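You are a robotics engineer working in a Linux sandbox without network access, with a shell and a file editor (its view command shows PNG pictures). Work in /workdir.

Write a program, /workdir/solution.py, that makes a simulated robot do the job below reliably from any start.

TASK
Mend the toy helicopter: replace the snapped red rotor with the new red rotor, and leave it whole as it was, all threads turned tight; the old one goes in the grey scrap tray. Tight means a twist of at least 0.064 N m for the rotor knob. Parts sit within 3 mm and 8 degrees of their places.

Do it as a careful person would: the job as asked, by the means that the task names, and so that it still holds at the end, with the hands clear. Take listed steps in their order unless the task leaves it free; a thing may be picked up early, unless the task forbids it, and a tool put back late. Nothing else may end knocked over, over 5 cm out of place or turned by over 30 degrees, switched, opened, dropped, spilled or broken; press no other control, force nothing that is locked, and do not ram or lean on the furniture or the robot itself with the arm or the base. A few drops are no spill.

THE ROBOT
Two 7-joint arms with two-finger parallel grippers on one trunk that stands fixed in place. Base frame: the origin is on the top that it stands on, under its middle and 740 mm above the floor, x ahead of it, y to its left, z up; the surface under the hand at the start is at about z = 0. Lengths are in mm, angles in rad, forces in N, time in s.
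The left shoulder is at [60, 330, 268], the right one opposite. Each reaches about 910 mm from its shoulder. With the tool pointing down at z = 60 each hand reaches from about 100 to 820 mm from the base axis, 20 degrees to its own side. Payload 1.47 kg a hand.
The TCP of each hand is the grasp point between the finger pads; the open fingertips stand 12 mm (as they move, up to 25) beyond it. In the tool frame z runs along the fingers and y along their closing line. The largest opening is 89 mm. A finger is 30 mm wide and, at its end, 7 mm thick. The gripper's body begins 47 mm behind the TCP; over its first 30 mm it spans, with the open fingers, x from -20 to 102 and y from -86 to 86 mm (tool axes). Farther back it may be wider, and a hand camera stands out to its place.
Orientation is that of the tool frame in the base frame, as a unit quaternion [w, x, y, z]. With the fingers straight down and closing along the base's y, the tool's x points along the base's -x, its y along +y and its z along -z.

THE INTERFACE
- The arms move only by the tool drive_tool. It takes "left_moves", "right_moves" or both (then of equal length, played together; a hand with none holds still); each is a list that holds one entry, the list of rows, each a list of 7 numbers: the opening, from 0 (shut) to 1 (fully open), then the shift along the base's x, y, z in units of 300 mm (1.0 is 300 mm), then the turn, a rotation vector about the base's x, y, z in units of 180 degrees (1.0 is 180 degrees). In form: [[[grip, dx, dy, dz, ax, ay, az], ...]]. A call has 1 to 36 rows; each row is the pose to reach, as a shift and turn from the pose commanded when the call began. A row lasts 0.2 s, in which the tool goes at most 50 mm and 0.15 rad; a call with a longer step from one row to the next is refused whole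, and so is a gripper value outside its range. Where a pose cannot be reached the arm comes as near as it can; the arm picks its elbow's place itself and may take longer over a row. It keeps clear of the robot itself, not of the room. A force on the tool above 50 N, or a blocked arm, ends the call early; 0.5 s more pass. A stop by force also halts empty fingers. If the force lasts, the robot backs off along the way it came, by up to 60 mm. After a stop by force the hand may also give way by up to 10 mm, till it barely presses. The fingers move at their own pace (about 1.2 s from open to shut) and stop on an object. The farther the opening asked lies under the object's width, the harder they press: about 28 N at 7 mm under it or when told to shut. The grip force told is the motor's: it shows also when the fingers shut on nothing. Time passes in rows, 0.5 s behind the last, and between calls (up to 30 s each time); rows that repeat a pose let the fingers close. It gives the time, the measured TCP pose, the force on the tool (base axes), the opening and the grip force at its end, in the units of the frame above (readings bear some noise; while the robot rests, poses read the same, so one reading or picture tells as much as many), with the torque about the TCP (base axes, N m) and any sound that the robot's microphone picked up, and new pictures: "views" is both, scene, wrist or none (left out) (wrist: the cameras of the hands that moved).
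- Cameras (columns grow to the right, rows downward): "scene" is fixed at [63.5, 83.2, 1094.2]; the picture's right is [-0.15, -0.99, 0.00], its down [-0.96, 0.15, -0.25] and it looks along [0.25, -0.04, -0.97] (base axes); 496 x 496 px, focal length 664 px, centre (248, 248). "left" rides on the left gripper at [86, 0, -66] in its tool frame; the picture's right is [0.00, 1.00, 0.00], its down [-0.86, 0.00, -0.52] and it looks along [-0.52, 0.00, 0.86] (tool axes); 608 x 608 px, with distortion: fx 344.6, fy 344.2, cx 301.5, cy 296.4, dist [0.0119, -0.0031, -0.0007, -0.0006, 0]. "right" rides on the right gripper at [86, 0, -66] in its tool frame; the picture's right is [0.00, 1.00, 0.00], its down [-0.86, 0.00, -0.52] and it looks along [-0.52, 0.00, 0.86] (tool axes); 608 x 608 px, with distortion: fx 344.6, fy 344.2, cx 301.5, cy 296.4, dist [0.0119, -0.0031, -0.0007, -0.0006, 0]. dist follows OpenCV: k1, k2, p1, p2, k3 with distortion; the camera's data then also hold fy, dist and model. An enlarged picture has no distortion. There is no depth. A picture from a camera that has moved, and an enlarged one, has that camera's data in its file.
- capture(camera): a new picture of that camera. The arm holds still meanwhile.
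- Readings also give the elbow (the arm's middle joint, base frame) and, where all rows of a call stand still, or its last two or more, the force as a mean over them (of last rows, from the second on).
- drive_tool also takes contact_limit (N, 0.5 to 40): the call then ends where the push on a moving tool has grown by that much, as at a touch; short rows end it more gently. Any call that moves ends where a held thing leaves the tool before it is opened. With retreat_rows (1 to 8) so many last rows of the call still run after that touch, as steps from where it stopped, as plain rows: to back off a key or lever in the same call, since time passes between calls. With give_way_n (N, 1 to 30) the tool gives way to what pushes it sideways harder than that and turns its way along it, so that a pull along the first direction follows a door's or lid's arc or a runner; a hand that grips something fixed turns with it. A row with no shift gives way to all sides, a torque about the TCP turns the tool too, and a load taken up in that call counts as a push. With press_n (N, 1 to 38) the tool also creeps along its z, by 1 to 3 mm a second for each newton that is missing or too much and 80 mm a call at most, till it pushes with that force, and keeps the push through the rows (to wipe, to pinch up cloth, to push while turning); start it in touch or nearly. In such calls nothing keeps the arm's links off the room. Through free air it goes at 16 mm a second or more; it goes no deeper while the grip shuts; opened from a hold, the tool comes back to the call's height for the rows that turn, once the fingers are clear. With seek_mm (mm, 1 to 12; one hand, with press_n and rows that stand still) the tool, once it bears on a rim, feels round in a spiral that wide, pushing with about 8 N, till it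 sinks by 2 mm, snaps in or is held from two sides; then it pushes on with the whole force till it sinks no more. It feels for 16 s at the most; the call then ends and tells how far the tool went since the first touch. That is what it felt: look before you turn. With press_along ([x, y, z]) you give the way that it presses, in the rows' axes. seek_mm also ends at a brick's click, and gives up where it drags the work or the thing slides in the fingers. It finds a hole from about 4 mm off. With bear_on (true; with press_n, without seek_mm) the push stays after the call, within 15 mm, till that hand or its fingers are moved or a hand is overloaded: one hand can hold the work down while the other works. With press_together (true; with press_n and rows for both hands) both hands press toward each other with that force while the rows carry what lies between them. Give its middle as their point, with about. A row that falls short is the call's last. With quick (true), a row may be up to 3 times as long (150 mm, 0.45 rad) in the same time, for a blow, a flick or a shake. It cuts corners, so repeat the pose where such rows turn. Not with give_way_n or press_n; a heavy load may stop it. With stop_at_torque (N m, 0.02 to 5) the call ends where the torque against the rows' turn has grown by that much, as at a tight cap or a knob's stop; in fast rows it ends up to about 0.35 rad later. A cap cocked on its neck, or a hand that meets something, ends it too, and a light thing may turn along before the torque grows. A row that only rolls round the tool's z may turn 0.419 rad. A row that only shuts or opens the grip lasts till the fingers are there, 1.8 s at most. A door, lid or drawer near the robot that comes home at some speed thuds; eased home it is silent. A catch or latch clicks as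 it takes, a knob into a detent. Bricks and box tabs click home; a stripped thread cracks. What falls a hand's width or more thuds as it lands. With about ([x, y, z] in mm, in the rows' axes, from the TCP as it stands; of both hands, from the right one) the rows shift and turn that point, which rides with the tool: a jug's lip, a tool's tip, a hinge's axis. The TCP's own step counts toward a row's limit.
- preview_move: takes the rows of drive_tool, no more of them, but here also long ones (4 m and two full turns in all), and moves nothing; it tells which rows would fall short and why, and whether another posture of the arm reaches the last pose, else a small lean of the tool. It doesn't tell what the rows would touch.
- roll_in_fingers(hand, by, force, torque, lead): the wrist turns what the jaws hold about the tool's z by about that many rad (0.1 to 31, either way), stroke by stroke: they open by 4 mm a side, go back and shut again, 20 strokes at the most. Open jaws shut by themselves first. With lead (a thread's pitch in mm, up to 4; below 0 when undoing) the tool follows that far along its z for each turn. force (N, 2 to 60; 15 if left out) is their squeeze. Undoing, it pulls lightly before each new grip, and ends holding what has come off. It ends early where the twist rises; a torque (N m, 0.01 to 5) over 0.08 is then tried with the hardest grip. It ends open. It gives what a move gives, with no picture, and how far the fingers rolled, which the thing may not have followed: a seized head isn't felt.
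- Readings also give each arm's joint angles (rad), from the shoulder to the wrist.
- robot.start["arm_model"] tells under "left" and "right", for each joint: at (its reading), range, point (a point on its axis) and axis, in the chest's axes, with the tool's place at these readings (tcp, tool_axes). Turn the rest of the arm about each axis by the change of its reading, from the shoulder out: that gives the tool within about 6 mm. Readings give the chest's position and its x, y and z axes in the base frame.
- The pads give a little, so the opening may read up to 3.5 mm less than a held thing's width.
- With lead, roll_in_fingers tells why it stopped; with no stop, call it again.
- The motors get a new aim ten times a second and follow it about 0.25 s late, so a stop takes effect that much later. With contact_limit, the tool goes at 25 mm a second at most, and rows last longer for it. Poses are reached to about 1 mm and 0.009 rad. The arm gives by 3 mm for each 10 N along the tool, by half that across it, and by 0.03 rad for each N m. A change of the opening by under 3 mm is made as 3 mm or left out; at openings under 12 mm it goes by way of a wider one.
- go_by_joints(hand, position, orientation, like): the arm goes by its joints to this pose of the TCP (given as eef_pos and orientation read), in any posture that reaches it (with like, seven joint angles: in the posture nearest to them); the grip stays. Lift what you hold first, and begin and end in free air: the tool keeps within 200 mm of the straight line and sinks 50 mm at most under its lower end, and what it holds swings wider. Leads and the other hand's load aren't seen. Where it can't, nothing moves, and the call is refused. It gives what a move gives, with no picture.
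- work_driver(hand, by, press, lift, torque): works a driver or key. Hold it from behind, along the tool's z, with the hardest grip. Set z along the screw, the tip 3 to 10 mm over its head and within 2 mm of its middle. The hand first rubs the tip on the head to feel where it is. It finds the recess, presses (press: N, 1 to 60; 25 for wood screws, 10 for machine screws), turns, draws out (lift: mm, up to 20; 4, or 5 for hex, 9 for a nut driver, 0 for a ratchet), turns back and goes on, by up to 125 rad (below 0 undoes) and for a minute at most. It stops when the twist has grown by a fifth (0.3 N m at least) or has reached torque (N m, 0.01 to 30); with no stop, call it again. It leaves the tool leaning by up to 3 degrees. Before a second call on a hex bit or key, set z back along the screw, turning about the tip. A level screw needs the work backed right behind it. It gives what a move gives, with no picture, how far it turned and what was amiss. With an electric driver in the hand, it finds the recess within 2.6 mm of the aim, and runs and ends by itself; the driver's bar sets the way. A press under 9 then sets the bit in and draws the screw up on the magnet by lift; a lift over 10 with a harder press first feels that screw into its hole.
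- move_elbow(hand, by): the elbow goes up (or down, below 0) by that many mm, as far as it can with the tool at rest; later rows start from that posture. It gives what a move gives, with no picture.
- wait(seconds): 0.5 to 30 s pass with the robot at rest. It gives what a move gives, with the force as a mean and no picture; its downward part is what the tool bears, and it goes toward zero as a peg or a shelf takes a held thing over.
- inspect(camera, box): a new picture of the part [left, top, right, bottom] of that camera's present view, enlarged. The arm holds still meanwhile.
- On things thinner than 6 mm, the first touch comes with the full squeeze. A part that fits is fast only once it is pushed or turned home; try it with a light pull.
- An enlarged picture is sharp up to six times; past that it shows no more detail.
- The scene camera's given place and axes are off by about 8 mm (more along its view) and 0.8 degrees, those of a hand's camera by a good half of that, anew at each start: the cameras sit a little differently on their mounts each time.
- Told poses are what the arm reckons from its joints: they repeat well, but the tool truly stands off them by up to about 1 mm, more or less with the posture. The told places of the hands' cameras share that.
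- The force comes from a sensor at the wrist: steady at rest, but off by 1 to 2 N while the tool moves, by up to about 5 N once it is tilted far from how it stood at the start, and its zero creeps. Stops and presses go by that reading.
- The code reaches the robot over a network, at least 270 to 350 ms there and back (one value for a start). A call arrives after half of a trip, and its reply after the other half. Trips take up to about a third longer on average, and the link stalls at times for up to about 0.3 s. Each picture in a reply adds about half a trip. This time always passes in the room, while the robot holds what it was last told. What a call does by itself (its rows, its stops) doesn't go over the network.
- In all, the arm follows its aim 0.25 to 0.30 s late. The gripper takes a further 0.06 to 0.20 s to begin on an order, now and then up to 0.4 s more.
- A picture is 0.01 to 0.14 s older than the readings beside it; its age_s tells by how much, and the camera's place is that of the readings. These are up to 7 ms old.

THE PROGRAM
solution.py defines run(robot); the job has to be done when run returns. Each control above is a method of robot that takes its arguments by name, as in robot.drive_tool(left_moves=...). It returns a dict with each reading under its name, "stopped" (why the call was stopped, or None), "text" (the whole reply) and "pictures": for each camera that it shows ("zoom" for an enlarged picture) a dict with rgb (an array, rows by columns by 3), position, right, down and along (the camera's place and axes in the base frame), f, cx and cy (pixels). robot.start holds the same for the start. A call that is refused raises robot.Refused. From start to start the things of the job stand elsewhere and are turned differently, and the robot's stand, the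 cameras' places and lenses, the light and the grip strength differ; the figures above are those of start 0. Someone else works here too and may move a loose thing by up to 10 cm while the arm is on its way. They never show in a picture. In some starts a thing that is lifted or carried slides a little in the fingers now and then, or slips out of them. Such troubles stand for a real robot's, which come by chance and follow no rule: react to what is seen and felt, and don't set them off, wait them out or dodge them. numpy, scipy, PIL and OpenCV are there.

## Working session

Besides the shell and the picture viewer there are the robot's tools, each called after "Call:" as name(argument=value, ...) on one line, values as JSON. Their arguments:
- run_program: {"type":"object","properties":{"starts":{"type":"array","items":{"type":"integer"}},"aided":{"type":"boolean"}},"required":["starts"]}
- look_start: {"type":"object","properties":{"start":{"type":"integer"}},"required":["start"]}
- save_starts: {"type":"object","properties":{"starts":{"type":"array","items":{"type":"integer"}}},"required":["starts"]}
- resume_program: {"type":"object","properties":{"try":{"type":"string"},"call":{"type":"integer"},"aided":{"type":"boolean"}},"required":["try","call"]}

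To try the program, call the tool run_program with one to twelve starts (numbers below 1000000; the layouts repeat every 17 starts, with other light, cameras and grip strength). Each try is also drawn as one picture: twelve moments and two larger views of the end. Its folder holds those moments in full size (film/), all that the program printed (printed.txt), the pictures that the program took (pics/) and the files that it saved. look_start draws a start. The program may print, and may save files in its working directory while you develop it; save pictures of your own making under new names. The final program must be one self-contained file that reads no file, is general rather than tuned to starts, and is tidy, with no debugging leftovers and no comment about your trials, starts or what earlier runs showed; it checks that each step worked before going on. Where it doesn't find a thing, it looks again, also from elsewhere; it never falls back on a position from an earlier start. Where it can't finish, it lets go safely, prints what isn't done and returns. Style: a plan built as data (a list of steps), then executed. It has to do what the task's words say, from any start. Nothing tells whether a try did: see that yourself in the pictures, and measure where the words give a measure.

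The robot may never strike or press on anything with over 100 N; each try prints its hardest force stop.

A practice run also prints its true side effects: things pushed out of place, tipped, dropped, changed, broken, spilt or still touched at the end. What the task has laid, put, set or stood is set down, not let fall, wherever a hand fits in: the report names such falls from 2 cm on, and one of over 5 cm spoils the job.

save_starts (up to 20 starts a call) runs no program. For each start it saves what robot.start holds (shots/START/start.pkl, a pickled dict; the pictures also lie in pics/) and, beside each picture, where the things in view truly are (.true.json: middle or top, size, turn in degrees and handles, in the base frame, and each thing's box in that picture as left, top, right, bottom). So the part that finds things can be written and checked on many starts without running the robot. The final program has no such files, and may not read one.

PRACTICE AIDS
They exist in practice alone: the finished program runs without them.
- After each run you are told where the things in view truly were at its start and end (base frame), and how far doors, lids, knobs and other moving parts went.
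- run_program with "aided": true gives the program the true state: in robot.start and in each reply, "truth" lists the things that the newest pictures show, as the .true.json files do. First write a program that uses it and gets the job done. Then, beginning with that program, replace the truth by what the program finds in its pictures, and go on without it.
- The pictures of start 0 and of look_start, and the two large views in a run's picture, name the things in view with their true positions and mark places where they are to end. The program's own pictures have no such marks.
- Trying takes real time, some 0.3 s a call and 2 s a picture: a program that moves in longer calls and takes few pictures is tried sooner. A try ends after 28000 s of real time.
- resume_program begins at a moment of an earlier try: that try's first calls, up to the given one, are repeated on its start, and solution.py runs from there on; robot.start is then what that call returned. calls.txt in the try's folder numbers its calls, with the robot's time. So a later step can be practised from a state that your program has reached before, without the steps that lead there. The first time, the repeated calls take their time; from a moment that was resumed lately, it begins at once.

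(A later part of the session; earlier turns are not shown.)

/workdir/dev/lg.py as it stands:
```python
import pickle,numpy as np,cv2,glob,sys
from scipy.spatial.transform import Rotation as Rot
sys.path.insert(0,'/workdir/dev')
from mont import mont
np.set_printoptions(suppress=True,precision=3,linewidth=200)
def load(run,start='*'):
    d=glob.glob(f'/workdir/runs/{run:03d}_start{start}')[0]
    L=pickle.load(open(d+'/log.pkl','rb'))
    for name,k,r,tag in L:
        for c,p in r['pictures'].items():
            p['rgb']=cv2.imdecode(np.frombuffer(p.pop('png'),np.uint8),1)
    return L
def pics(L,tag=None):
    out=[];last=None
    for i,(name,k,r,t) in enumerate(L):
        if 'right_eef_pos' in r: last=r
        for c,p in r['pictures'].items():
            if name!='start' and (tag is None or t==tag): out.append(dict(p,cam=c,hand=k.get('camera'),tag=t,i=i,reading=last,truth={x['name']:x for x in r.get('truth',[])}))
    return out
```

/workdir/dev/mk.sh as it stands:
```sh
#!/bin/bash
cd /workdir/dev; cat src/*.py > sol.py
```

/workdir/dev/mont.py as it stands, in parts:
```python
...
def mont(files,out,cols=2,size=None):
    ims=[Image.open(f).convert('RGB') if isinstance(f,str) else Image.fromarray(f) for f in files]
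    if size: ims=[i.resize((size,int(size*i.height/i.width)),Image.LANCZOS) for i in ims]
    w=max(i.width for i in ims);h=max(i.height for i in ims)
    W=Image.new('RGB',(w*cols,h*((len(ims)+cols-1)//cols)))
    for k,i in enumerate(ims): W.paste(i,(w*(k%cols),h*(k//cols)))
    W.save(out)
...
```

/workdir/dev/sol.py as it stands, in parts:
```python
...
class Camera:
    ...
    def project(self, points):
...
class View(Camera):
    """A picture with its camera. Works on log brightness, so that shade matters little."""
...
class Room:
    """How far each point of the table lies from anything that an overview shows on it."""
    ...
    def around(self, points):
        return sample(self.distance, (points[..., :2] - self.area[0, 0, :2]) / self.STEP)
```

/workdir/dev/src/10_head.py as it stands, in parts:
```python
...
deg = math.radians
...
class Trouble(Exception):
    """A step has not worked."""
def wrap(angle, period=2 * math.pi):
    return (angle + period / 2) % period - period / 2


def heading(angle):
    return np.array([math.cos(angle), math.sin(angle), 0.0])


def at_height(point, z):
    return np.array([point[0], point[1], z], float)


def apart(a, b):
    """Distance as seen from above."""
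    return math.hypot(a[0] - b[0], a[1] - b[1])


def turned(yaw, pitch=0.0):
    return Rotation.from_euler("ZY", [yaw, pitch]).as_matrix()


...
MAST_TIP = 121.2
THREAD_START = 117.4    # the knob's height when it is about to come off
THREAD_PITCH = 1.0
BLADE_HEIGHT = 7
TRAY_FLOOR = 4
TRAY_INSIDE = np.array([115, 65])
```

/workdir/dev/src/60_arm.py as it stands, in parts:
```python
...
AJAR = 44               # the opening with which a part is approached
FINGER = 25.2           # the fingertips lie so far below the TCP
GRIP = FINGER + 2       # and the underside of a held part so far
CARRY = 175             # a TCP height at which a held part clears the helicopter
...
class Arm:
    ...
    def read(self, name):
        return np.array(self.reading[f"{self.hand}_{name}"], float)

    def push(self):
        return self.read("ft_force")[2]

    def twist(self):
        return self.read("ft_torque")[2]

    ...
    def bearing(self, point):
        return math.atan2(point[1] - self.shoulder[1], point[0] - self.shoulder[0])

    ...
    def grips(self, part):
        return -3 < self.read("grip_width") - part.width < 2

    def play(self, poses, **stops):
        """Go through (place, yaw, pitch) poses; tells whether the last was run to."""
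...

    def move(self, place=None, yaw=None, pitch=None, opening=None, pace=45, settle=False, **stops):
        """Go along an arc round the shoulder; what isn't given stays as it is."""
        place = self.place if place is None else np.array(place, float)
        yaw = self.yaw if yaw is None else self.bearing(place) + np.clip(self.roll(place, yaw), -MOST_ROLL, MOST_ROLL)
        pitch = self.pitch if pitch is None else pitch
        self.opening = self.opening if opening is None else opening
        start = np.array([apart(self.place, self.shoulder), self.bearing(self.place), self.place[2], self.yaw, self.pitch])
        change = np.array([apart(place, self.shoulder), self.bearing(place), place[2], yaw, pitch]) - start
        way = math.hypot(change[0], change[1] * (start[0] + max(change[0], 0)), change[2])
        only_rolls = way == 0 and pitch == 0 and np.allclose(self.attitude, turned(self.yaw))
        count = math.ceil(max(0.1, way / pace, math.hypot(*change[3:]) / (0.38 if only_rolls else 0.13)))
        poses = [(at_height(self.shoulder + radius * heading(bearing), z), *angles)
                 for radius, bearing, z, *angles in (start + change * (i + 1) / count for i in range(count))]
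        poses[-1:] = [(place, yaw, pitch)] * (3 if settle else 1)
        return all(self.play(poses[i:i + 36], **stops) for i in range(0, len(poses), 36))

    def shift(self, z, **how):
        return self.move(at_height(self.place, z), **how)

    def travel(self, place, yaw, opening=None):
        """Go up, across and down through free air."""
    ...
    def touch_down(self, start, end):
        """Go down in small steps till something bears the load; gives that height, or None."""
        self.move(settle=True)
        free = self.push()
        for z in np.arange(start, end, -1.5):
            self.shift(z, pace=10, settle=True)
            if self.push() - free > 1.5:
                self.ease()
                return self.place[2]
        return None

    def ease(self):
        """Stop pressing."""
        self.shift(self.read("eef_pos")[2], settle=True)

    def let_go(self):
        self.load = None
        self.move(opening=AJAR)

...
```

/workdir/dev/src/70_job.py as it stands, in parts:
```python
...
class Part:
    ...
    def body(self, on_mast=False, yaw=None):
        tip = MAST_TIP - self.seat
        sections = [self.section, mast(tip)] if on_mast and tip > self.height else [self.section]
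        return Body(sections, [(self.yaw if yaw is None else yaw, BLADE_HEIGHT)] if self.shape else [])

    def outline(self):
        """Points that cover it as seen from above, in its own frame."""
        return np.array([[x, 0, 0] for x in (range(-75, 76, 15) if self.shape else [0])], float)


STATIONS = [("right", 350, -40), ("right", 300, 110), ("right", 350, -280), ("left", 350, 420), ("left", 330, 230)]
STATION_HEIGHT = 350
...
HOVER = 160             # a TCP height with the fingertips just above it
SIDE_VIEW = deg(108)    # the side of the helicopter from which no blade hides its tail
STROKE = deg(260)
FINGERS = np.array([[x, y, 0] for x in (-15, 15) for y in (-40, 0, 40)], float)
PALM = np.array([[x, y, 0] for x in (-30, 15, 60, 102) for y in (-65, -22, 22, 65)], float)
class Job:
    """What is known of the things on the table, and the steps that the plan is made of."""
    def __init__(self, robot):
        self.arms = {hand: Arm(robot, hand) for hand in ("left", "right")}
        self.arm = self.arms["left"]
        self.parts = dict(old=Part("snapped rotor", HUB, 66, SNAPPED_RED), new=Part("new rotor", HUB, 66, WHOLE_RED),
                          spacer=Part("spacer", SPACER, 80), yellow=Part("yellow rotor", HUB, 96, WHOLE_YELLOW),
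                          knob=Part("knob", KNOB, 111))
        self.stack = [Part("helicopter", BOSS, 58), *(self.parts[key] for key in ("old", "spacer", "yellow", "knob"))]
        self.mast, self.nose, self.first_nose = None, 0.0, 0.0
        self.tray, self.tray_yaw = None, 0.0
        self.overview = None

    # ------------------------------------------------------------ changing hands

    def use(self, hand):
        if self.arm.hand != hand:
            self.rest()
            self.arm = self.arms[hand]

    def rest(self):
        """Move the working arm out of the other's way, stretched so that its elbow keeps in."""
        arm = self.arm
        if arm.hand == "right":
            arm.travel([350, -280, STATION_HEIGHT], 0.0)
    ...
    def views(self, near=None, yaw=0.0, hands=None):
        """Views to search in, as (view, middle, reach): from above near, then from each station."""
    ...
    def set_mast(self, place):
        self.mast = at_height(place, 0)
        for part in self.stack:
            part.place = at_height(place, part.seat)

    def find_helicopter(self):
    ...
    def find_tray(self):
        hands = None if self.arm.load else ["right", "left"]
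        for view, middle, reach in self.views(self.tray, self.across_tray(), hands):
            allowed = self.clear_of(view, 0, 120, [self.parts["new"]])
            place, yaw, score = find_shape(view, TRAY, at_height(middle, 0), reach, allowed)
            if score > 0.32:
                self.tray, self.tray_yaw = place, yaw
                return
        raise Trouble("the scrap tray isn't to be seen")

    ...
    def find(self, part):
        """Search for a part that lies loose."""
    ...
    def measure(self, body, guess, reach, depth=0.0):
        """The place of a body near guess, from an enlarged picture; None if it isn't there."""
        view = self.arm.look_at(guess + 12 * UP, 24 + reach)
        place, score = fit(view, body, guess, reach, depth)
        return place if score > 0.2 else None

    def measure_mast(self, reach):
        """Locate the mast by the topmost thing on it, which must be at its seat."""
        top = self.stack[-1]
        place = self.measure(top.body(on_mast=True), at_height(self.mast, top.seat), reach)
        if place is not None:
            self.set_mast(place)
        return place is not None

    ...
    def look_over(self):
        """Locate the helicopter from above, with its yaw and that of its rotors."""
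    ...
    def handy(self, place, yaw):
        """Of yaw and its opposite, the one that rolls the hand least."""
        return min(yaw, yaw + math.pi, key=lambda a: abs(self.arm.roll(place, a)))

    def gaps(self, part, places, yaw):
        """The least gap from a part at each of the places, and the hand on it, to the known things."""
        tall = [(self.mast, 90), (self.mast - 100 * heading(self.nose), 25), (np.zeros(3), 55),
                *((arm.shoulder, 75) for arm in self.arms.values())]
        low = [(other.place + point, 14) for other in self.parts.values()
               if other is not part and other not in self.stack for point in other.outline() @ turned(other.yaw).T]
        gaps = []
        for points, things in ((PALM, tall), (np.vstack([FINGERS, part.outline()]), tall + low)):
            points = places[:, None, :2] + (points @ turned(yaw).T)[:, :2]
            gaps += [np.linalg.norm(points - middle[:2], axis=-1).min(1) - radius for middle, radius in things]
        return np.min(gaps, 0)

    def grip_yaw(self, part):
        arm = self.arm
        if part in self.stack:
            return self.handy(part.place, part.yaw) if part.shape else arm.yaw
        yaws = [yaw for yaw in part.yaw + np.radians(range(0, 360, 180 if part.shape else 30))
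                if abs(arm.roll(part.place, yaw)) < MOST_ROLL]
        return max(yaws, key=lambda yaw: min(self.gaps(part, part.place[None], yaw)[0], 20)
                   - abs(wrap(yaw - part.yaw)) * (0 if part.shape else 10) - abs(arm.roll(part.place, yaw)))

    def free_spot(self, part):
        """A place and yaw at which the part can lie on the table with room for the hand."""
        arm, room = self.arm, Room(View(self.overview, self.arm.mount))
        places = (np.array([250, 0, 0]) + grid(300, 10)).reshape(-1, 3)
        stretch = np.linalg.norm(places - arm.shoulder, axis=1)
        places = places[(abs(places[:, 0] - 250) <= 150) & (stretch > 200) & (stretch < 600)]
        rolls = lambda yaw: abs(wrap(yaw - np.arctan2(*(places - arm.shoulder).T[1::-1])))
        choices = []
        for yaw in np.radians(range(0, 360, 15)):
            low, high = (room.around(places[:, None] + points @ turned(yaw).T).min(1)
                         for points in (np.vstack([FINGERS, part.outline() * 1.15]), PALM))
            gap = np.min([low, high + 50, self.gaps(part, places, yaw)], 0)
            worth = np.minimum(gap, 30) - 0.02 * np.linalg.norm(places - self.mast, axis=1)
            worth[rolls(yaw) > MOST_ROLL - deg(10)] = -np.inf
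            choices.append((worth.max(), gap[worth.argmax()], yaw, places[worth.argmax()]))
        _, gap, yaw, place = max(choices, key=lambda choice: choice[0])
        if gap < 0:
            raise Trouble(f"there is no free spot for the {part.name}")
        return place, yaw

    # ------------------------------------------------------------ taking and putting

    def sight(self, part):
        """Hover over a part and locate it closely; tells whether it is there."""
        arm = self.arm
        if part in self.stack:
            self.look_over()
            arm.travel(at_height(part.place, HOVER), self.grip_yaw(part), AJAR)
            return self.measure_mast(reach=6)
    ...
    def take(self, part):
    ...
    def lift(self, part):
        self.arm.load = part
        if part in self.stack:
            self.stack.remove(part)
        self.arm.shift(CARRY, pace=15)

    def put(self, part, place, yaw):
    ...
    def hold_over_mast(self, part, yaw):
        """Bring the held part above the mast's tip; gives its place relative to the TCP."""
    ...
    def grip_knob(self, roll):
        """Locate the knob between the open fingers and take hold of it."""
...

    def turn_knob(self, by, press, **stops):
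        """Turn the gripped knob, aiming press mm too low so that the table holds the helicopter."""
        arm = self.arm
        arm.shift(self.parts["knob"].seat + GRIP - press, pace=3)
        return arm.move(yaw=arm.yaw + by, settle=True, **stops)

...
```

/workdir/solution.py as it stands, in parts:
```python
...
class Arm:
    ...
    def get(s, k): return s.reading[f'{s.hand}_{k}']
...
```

```bash
cd /workdir/dev; python - <<'E'
s=open('src/70_job.py').read()
s=s[:s.index('    def turn_knob')]
s=s.replace('''            self.rest()
            self.arm = self.arms[hand]

    def rest(self):
        """Move the working arm out of the other's way, stretched so that its elbow keeps in."""
        arm = self.arm
''','''            self.rest(self.arm)
            self.arm = self.arms[hand]

    def rest(self, arm):
        """Move an arm out of the other's way; the left one stretched, so that its elbow keeps in."""
''')
s=s.replace('''hands = None if self.arm.load else ["right", "left"]''','''hands = ["right", "left"] if self.tray is None else None''')
s=s.replace('''        self.overview = None
''','''        self.overview = None
        self.press = 9.5        # how far below its height the knob is pressed, for the hardest twists
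''')
s+='''    def turn_knob(self, by, press, **how):
        """Turn the gripped knob, aiming press mm too low so that the table holds the helicopter."""
        arm = self.arm
        arm.shift(self.parts["knob"].seat + GRIP - press, pace=3)
        return arm.move(yaw=arm.yaw + by, settle=True, **how)

    def release_knob(self):
        self.arm.ease()
        self.arm.let_go()

    # ------------------------------------------------------------ the steps

    def survey(self):
        self.use("right")
        self.overview = next(self.views())[0].data
        self.find_helicopter()
        self.find(self.parts["new"])
        self.find_tray()
        self.use("right")
        self.rest(self.arms["left"])

    def note_rotors(self):
        self.look_over()
        self.first_nose = self.nose
        for key, model in (("yellow", "yellow"), ("new", "old")):
            self.parts[key].angle = self.parts[model].yaw - self.nose

    def loosen_knob(self):
        self.grip_knob(-deg(60))
        idle = self.arm.twist()
        self.turn_knob(deg(50), self.press, swing=0.08)
        stuck = abs(self.arm.twist() - idle) > 0.05
        self.release_knob()
        if stuck:
            self.press += 2
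            self.straighten()
            raise Trouble("the knob hasn't come loose")

    def unscrew_knob(self):
        arm, knob = self.arm, self.parts["knob"]
        idle = None
        for _ in range(16):
            self.grip_knob(-STROKE / 2)
            self.turn_knob(STROKE, press=5)
            arm.ease()
            z = arm.place[2]
            if idle is not None and knob.seat > THREAD_START - 2:
                arm.shift(z + 4)
                if arm.steady_push() > idle - WEIGHT / 2:
                    arm.shift(HOVER, pace=10)
                    if self.measure(self.stack[-2].body(on_mast=True), self.stack[-2].place, reach=3) is not None:
                        knob.seat = THREAD_START
                        self.lift(knob)
                        return
                arm.shift(z, pace=5)
            arm.let_go()
            idle = arm.steady_push()
        raise Trouble("the knob doesn't come off")

    def lay_aside(self, key):
        part = self.parts[key]
        self.take(part)
        self.put(part, *self.free_spot(part))
        if not self.sight(part):
            part.astray = True
            raise Trouble(f"the {part.name} isn't where it was put")

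    def use_tray_hand(self):
        self.use("right" if apart(self.tray, self.arms["right"].shoulder) < 640 else "left")

    def scrap(self, key):
        part = self.parts[key]
        self.take(part)
        self.find_tray()
        self.put(part, at_height(self.tray, TRAY_FLOOR), self.handy(self.tray, self.tray_yaw))
        self.find_tray()
        self.find(part)
        ends = (part.place - self.tray + np.outer([-86, 86], heading(part.yaw))) @ turned(self.tray_yaw)
        if (abs(ends[:, :2]) > TRAY_INSIDE).any():
            raise Trouble(f"the {part.name} doesn't lie inside the tray")

    def thread_on(self, part, yaw):
        """Lower the held part over the mast's tip until it rests on its seat."""
        arm = self.arm
        offset = self.hold_over_mast(part, yaw)
        tip, seat = MAST_TIP - offset[2], part.seat - offset[2]
        if seat < tip - 10:
            free = arm.steady_push()
            for z in (tip - 2, tip - 5):
                arm.shift(z, pace=4, settle=True)
                if arm.push() - free > 4:
                    raise Trouble(f"the {part.name} has missed the mast's tip")
            arm.shift(seat + 6, pace=10)
        z = arm.touch_down(min(seat + 3, tip), seat - 8)
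        if z is None or z > min(seat + 8, tip - 1.9):
            raise Trouble(f"the {part.name} doesn't go home on the mast")

    def mount(self, key):
        arm, part = self.arm, self.parts[key]
        self.take(part)
        self.thread_on(part, self.handy(self.mast, self.nose + part.angle if part.shape else self.nose + SIDE_VIEW))
        arm.let_go()
        part.yaw = arm.yaw
        self.stack.append(part)
        self.set_mast(self.mast)
        arm.shift(HOVER)
        if not self.measure_mast(reach=4):
            raise Trouble(f"the {part.name} isn't seen on the mast")

    def start_knob(self):
        arm, knob = self.arm, self.parts["knob"]
        self.take(knob)
        knob.seat = THREAD_START
        self.thread_on(knob, arm.bearing(self.mast) + STROKE / 2)
        arm.shift(arm.place[2] - 3, pace=3)
        arm.move(yaw=arm.yaw - STROKE, settle=True)
        self.release_knob()
        knob.seat -= THREAD_PITCH * STROKE / (2 * math.pi)
        self.stack.append(knob)
        self.set_mast(self.mast)

    def screw_knob(self):
        knob = self.parts["knob"]
        for _ in range(12):
            self.grip_knob(STROKE / 2)
            nearly_home = knob.seat < KNOB_HOME + 1.5
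            ran_on = self.turn_knob(-STROKE, press=6 if nearly_home else 5, swing=0.2 if nearly_home else 0.38,
                                    stop_at_torque=0.04)
            self.release_knob()
            if nearly_home and not ran_on:
                return
        raise Trouble("the knob doesn't run home")

    def tighten_knob(self):
        arm = self.arm
        self.grip_knob(deg(60))
        idle, twists = arm.twist(), []
        while len(twists) < 25:
            self.turn_knob(-deg(4), self.press)
            twists.append(abs(arm.twist() - idle))
            if twists[-1] > 1.8 * TIGHT or (len(twists) > 5 and min(twists[-6:]) > 1.25 * TIGHT):
                break
        self.release_knob()
        if twists[-1] <= 1.25 * TIGHT:
            raise Trouble(f"the knob has only taken {twists[-1]:.2f} N m")

    def straighten(self):
        """Turn the helicopter back by its tight knob, if it has crept round."""
        for _ in range(4):
            self.look_over()
            error = wrap(self.first_nose - self.nose)
            if abs(error) < deg(12):
                return
            self.grip_knob(-error / 2)
            self.turn_knob(error, press=0, swing=0.1)
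            self.release_knob()
            self.nose += error
        raise Trouble("the helicopter stays turned")

    def true_rotors(self):
        """Turn each rotor by a blade until it stands as the one before it did."""
        arm = self.arm
        for _ in range(5):
            self.look_over()
            errors = [(wrap(self.nose + part.angle - part.yaw, math.pi), part) for part in self.stack if part.shape]
            error, part = max(errors, key=lambda entry: abs(entry[0]))
            if abs(error) < deg(4):
                return
            blade = max(part.yaw, part.yaw + math.pi, key=lambda a: apart(self.mast + 55 * heading(a), (0, 0)))
            arm.travel(at_height(self.mast + 55 * heading(blade), HOVER), self.handy(self.mast, blade), AJAR)
            arm.shift(part.seat + 2 + FINGER, contact_limit=8)
            arm.move(opening=23)
            steps, yaw = np.linspace(0, error + math.copysign(deg(2), error), 12), arm.yaw
            arm.play([(at_height(self.mast + 55 * heading(blade + a), arm.place[2]), yaw + a, 0.0) for a in steps])
            arm.let_go()
        raise Trouble(f"the {part.name} stays {math.degrees(abs(error)):.0f} degrees off")

    def withdraw(self):
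        self.rest(self.arm)

    # ------------------------------------------------------------ after trouble

    def recover(self):
        """Get the hand into free air, and take note of a part that has left it."""
        arm = self.arm
        part, arm.load = arm.load, None
        arm.ease()
        if part and arm.grips(part):
            arm.load = part
        else:
            arm.let_go()
            if part:
                part.place, part.astray = at_height(arm.place, 0), True
        arm.shift(max(arm.place[2], CARRY), pace=15)

    def give_up(self):
        """Set down what the hand holds and move it clear."""
        if self.arm.load:
            self.put(self.arm.load, *self.free_spot(self.arm.load))
        self.withdraw()


'''
open('src/70_job.py','w').write(s)
open('src/80_plan.py','w').write('''# ---------------------------------------------------------------- the plan

PLAN = [
    ("find the helicopter, the new rotor and the scrap tray", Job.survey),
    ("calibrate the camera", Job.calibrate),
    ("note how the rotors stand", Job.note_rotors),
    ("loosen the knob", Job.loosen_knob),
    ("unscrew the knob", Job.unscrew_knob),
    ("lay the knob aside", Job.lay_aside, "knob"),
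    ("lay the yellow rotor aside", Job.lay_aside, "yellow"),
    ("lay the spacer aside", Job.lay_aside, "spacer"),
    ("change to the hand that reaches the scrap tray", Job.use_tray_hand),
    ("calibrate that hand's camera", Job.calibrate),
    ("put the snapped rotor in the scrap tray", Job.scrap, "old"),
    ("change to the right hand", Job.use, "right"),
    ("mount the new rotor", Job.mount, "new"),
    ("turn the new rotor true", Job.true_rotors),
    ("mount the spacer", Job.mount, "spacer"),
    ("mount the yellow rotor", Job.mount, "yellow"),
    ("start the knob on its thread", Job.start_knob),
    ("screw the knob down", Job.screw_knob),
    ("tighten the knob", Job.tighten_knob),
    ("stand the helicopter as it stood", Job.straighten),
    ("turn both rotors true", Job.true_rotors),
    ("move the hand clear", Job.withdraw),
]
ATTEMPTS = 4


def run(robot):
    job = Job(robot)

    def works(title, action, *arguments):
        try:
            action(job, *arguments)
            return True
        except (Trouble, robot.Refused) as trouble:
            print(f"{title}: {trouble}")
            return False

    for index, step in enumerate(PLAN):
        for _ in range(ATTEMPTS):
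            if works(*step):
                break
            works("get clear", Job.recover)
        else:
            works("let go", Job.give_up)
            print("Not done: " + "; ".join(title for title, *_ in PLAN[index:]) + ".")
            return
    print("The helicopter is mended.")
''')
s=open('src/10_head.py').read()
s=s.replace('''THREAD_PITCH = 1.0
''','''THREAD_PITCH = 1.0
KNOB_HOME = 111
TIGHT = 0.064
WEIGHT = 1.3            # of the whole helicopter
''')
open('src/10_head.py','w').write(s)
s=open('src/60_arm.py').read()
s=s.replace('pace=45, settle=False, **stops','pace=45, swing=0.38, settle=False, **stops').replace('(0.38 if only_rolls else 0.13)','(swing if only_rolls else min(swing, 0.13))')
s=s.replace('''    def twist(self):''','''    def steady_push(self):
        self.reading = self.robot.wait(seconds=1.0)
        return self.push()

    def twist(self):''')
s=s.replace('''        self.move(settle=True)
        free = self.push()
''','''        free = self.steady_push()
''')
open('src/60_arm.py','w').write(s)
E
cat > log2.py <<'E'


# ---- development logging ----
import pickle as _pk, traceback as _tb, time as _time
class _Log:
    def __init__(s, robot):
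        s._r = robot; s.start = robot.start; s.Refused = robot.Refused; s.items = [('start', {}, s._slim(robot.start), '')]; s.tag = ''; s.T = {}; s.t = 0; s.last = robot.start
    def _slim(s, r):
        r = dict(r)
        r['pictures'] = {c: {**{k: v for k, v in p.items() if k != 'rgb'}, 'png': cv2.imencode('.png', p['rgb'])[1].tobytes()} for c, p in r.get('pictures', {}).items()}
        return r
    def __getattr__(s, name):
        f = getattr(s._r, name)
        def g(**k):
            r = f(**k); s.items.append((name, k, s._slim(r), s.tag + ':' + '<'.join(x.name for x in _tb.extract_stack()[-2:-8:-1] if not x.name.startswith(('<', '_')))))
            for t in r.get('truth', []): s.T[t['name']] = t
            if 'time' in r: s.t = r['time']; s.last = r
            if r.get('stopped') and 'torque grew' not in r['stopped']: print('   !! call', len(s.items) - 1, r['stopped'])
            for l in r['text'].split('\n'):
                if any(w in l for w in ('leant', 'sound', 'heard', 'thud', 'crack', 'short')): print('   !! call', len(s.items) - 1, l)
            return r
        return g
    def save(s): _pk.dump(s.items, open('log.pkl', 'wb'))
_lg = None
def _short(v):
    if isinstance(v, Part): return v.name
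    if isinstance(v, (tuple, list)): return '(' + ', '.join(_short(x) for x in v) + ')'
    if isinstance(v, np.ndarray): return str(np.round(v, 1).tolist())
    if isinstance(v, (float, np.floating)): return '%.2f' % v
    return str(v) if isinstance(v, (str, int, bool, np.bool_, type(None))) else '.'
def _trace(owner, name, after=None):
    f = owner[name] if isinstance(owner, dict) else getattr(owner, name)
    def g(*a, **k):
        r = f(*a, **k)
        print('     ', len(_lg.items) - 1, name, _short(r), after(*a) if after else '')
        return r
    if isinstance(owner, dict): owner[name] = g
    else: setattr(owner, name, g)
def _truth(*a):
    return ' '.join('%s %s y%.0f t%.0f;' % (n.split()[-2 if n.endswith('rotor') and n[0] == 'y' else 0 if n.endswith('rotor') else -1], [int(v) for v in t['centre']], t['yaw'], t['tilt']) for n, t in _lg.T.items() if 'rotor' in n or n == 'toy helicopter')
def _arm(a, *r): return 'z %.1f F %s Tz %.2f w %.1f' % (a.read('eef_pos')[2], a.read('ft_force').tolist(), a.twist(), a.read('grip_width'))
_trace(globals(), 'fit', lambda v, b, g, *a: 'guess ' + _short(g)); _trace(globals(), 'find_shape'); _trace(globals(), 'solve_mount')
_trace(Job, 'read_yaws', lambda j, v: 'nose %.1f ' % math.degrees(j.nose) + ' '.join('%s %.1f' % (p.name, math.degrees(p.yaw)) for p in j.stack if p.shape))
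_trace(Job, 'turn_knob', lambda j, *a: _arm(j.arm)); _trace(Job, 'free_spot'); _trace(Job, 'hold_over_mast', _truth); _trace(Job, 'close_on', lambda j, *a: _arm(j.arm))
_trace(Arm, 'touch_down', _arm); _trace(Arm, 'steady_push')
def _step(title, action):
    def g(job, *a):
        _lg.tag = title; print('==', title, 'call', len(_lg.items), 't', _lg.t)
        try: action(job, *a)
        finally: print('   truth:', _truth())
    return g
PLAN = [(t, _step(t, f), *a) for t, f, *a in PLAN]
_run = run
def run(robot):
    global _lg
    _lg = _Log(robot)
    try: _run(_lg)
    finally: _lg.save()
E
./mk.sh; cat sol.py log2.py > ../solution.py; cat > v10.py <<'E'
from lg import *
from sol import *
import time
class R:
    pass
ims=[]
for s in range(9):
    L=load(14,s); T={}
    for n,k,r,t in L:
        for x in r.get('truth',[]): T.setdefault(x['name'],x)
    rb=R(); rb.start=L[0][2]; J=Job(rb); J.arm=J.arms['right']
    p=pics(L,'survey')[3]; J.overview=p; J.set_mast(np.array(T['rotor knob']['centre'])); J.nose=deg(T['toy helicopter']['yaw'])
    J.parts['new'].place=at_height(T['new red rotor']['centre'],4); J.parts['new'].yaw=deg(T['new red rotor']['yaw'])
    v=View(p,np.zeros(6)); im=p['rgb'].copy(); t0=time.time()
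    for key,c in (('knob',(255,0,255)),('yellow',(200,150,0)),('spacer',(0,0,255))):
        part=J.parts[key]; J.stack.remove(part)
        part.place,part.yaw=J.free_spot(part)
        print(s,key,part.place,round(math.degrees(part.yaw)),round(math.degrees(J.grip_yaw(part))),J.gaps(part,part.place[None],part.yaw).round(),round(time.time()-t0,1))
        for pts,r in ((np.vstack([FINGERS,part.outline()]),4),(PALM,1)):
            for u,w in v.project(part.place+pts@turned(part.yaw).T): cv2.circle(im,(int(u),int(w)),r,c,-1)
    ims.append(im[:420])
mont(ims,'/tmp/a.png',3,500)
E
python v10.py
```

```text
0 knob [150. 120.   0.] 105 105 [35.] 0.3
0 yellow [170. 210.   0.] 45 45 [23.] 0.6
0 spacer [ 200. -180.    0.] 285 285 [29.] 0.9
1 knob [360. 110.   0.] 15 15 [31.] 0.2
1 yellow [ 130. -130.    0.] 75 75 [30.] 0.6
1 spacer [330. 190.   0.] 30 30 [30.] 0.9
2 knob [350.  40.   0.] 345 345 [31.] 0.2
2 yellow [ 160. -120.    0.] 285 285 [33.] 0.6
2 spacer [210. 230.   0.] 75 75 [31.] 0.9
3 knob [350. 140.   0.] 30 30 [30.] 0.2
3 yellow [400.  50.   0.] 30 30 [29.] 0.6
3 spacer [ 170. -120.    0.] 165 165 [33.] 0.9
4 knob [160. -30.   0.] 330 330 [30.] 0.2
4 yellow [ 200. -100.    0.] 75 75 [31.] 0.6
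4 spacer [ 130. -110.    0.] 345 345 [32.] 0.9
5 knob [370.  60.   0.] 345 345 [32.] 0.2
5 yellow [ 180. -100.    0.] 195 375 [36.] 0.6
5 spacer [360. 160.   0.] 30 30 [33.] 0.9
6 knob [ 140. -140.    0.] 180 180 [29.] 0.2
6 yellow [ 120. -100.    0.] 75 75 [7.] 0.6
6 spacer [390. 130.   0.] 30 30 [13.] 0.9
7 knob [ 340. -170.    0.] 15 15 [33.] 0.2
7 yellow [360. 150.   0.] 75 75 [196.] 0.6
7 spacer [280. -50.   0.] 30 30 [27.] 0.9
8 knob [320. -20.   0.] 0 0 [34.] 0.2
8 yellow [340.  70.   0.] 330 330 [33.] 0.6
8 spacer [190. 180.   0.] 195 195 [30.] 0.9
```

View /tmp/a.png

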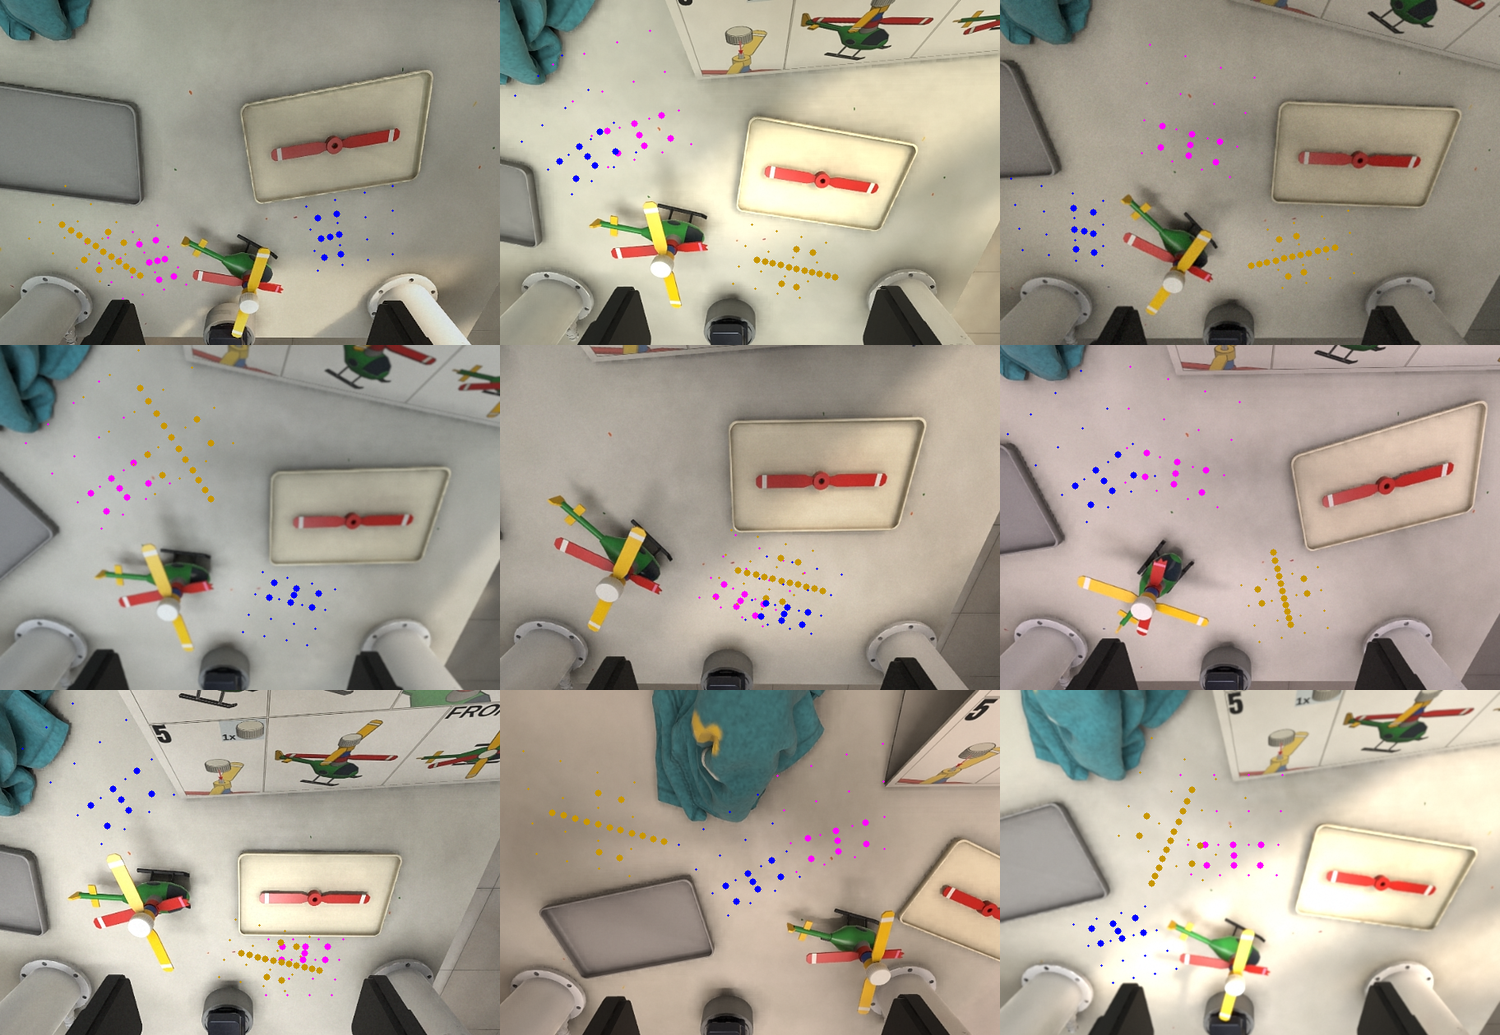

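```bash
cd /workdir/dev; python - <<'E'
s=open('src/70_job.py').read()
i=s.index('    def gaps('); j=s.index('    def grip_yaw')
s=s[:i]+'''    def lying(self, but):
        """Points that cover the loose parts but one."""
        return [point for part in self.parts.values() if part is not but and part not in self.stack
                for point in part.cover(part.place, part.yaw)]

    def gaps(self, part, places, yaw, lying):
        """The least gap from a part at each of the places, and the hand on it, to the known things."""
        tall = [(self.mast, 90), (self.mast - 100 * heading(self.nose), 25), (np.zeros(3), 55),
                *((arm.shoulder, 75) for arm in self.arms.values())]
        below = np.vstack([FINGERS @ turned(yaw).T, part.cover(0, yaw)])
        gaps = [np.linalg.norm(places[:, None, :2] + points[:, :2] - middle[:2], axis=-1).min(1) - radius
                for points, things in ((PALM @ turned(yaw).T, tall), (below, tall + [(point, 14) for point in lying]))
                for middle, radius in things]
        return np.min(gaps, 0)

'''+s[j:]
s=s.replace('self.gaps(part, part.place[None], yaw)[0]','self.gaps(part, part.place[None], yaw, self.lying(part))[0]')
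i=s.index('    def free_spot('); j=s.index('    # ------------------------------------------------------------ taking')
s=s[:i]+'''    def free_spot(self, part):
        """A place and yaw at which the part can lie on the table with room for the hand."""
        arm, yellow = self.arm, self.parts["yellow"]
        lying = self.lying(part)
        if yellow in self.stack and part is not yellow:
            lying += list(yellow.cover(*self.free_spot(yellow)))
        room = Room(View(self.overview, self.arms["right"].mount))
        places = np.array([(x, y, 0.0) for x in range(100, 410, 10) for y in range(-330, 210, 10)
                           if 200 < apart((x, y), arm.shoulder) < 600])
        bearings = np.array([arm.bearing(place) for place in places])
        past_trunk = (abs(bearings) > deg(68)) & (np.linalg.norm(places - arm.shoulder, axis=1) > 280)
        choices = []
        for yaw in np.radians(range(0, 360, 15)):
            below = places[:, None] + np.vstack([FINGERS @ turned(yaw).T, 1.15 * part.cover(0, yaw)])
            above = places[:, None] + PALM @ turned(yaw).T
            over_tray = np.any([np.linalg.norm(above - tray, axis=-1) < 150 for tray in (self.tray, self.spares)], 0)
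            gap = np.min([room.around(below).min(1), np.where(over_tray, np.inf, room.around(above)).min(1) + 15,
                          self.gaps(part, places, yaw, lying)], 0)
            worth = np.minimum(gap, 30) - 0.02 * np.linalg.norm(places - self.mast, axis=1)
            worth[past_trunk | (abs(wrap(yaw - bearings)) > MOST_ROLL - deg(10))] = -np.inf
            choices.append((worth.max(), gap[worth.argmax()], yaw, places[worth.argmax()]))
        _, gap, yaw, place = max(choices, key=lambda choice: choice[0])
        if gap < 0:
            raise Trouble(f"there is no free spot for the {part.name}")
        return place, yaw

'''+s[j:]
i=s.index('    def outline(self):'); j=s.index('STATIONS =')
s=s[:i]+'''    def cover(self, place, yaw):
        """Points that cover it as seen from above."""
        return place + np.outer(range(-75, 76, 15) if self.shape else [0], heading(yaw))


'''+s[j:]
s=s.replace('''        self.overview = None
''','''        self.spares, self.overview = None, None
''')
s=s.replace('''        self.find(self.parts["new"])
        self.find_tray()
''','''        self.find(self.parts["new"])
        self.spares = self.parts["new"].place
        self.find_tray()
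''')
open('src/70_job.py','w').write(s)
s=open('v10.py').read()
s=s.replace("    v=View(p","    J.spares=J.parts['new'].place; J.tray=at_height(T['grey scrap tray']['centre'],0)\n    v=View(p").replace("part.yaw).round()","part.yaw,J.lying(part)).round()").replace("part.outline()","part.cover(0,0)")
open('v10.py','w').write(s)
E
./mk.sh; cat sol.py log2.py > ../solution.py; python v10.py
```

```text
0 knob [ 200. -180.    0.] 285 285 [29.] 0.9
0 yellow [340.  40.   0.] 30 30 [33.] 1.3
0 spacer [ 260. -320.    0.] 60 60 [55.] 1.7
1 knob [ 310. -330.    0.] 90 90 [83.] 0.9
1 yellow [ 140. -140.    0.] 60 60 [35.] 1.3
1 spacer [120. -70.   0.] 330 330 [20.] 1.7
2 knob [350.  40.   0.] 345 345 [31.] 0.8
2 yellow [ 170. -120.    0.] 300 300 [33.] 1.3
2 spacer [380. -10.   0.] 285 285 [30.] 1.7
3 knob [400.  10.   0.] 75 75 [27.] 0.8
3 yellow [ 150. -120.    0.] 300 300 [34.] 1.3
3 spacer [340. 200.   0.] 105 105 [23.] 1.7
4 knob [ 150. -100.    0.] 15 15 [51.] 0.9
4 yellow [ 200. -160.    0.] 90 90 [32.] 1.4
4 spacer [ 260. -320.    0.] 75 75 [51.] 1.8
5 knob [330. -10.   0.] 315 315 [30.] 0.9
5 yellow [ 170. -100.    0.] 285 285 [51.] 1.3
5 spacer [260. -60.   0.] 300 300 [32.] 1.7
6 knob [ 310. -320.    0.] 105 105 [86.] 0.9
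6 yellow [ 120. -120.    0.] 60 60 [45.] 1.4
6 spacer [110. -60.   0.] 330 330 [10.] 1.8
7 knob [240. -30.   0.] 105 105 [25.] 0.9
7 yellow [360. 150.   0.] 75 75 [133.] 1.4
7 spacer [310. -20.   0.] 165 165 [24.] 1.8
8 knob [300.  50.   0.] 15 15 [19.] 0.9
8 yellow [350.  10.   0.] 105 105 [23.] 1.3
8 spacer [320. 130.   0.] 105 105 [20.] 1.7
```

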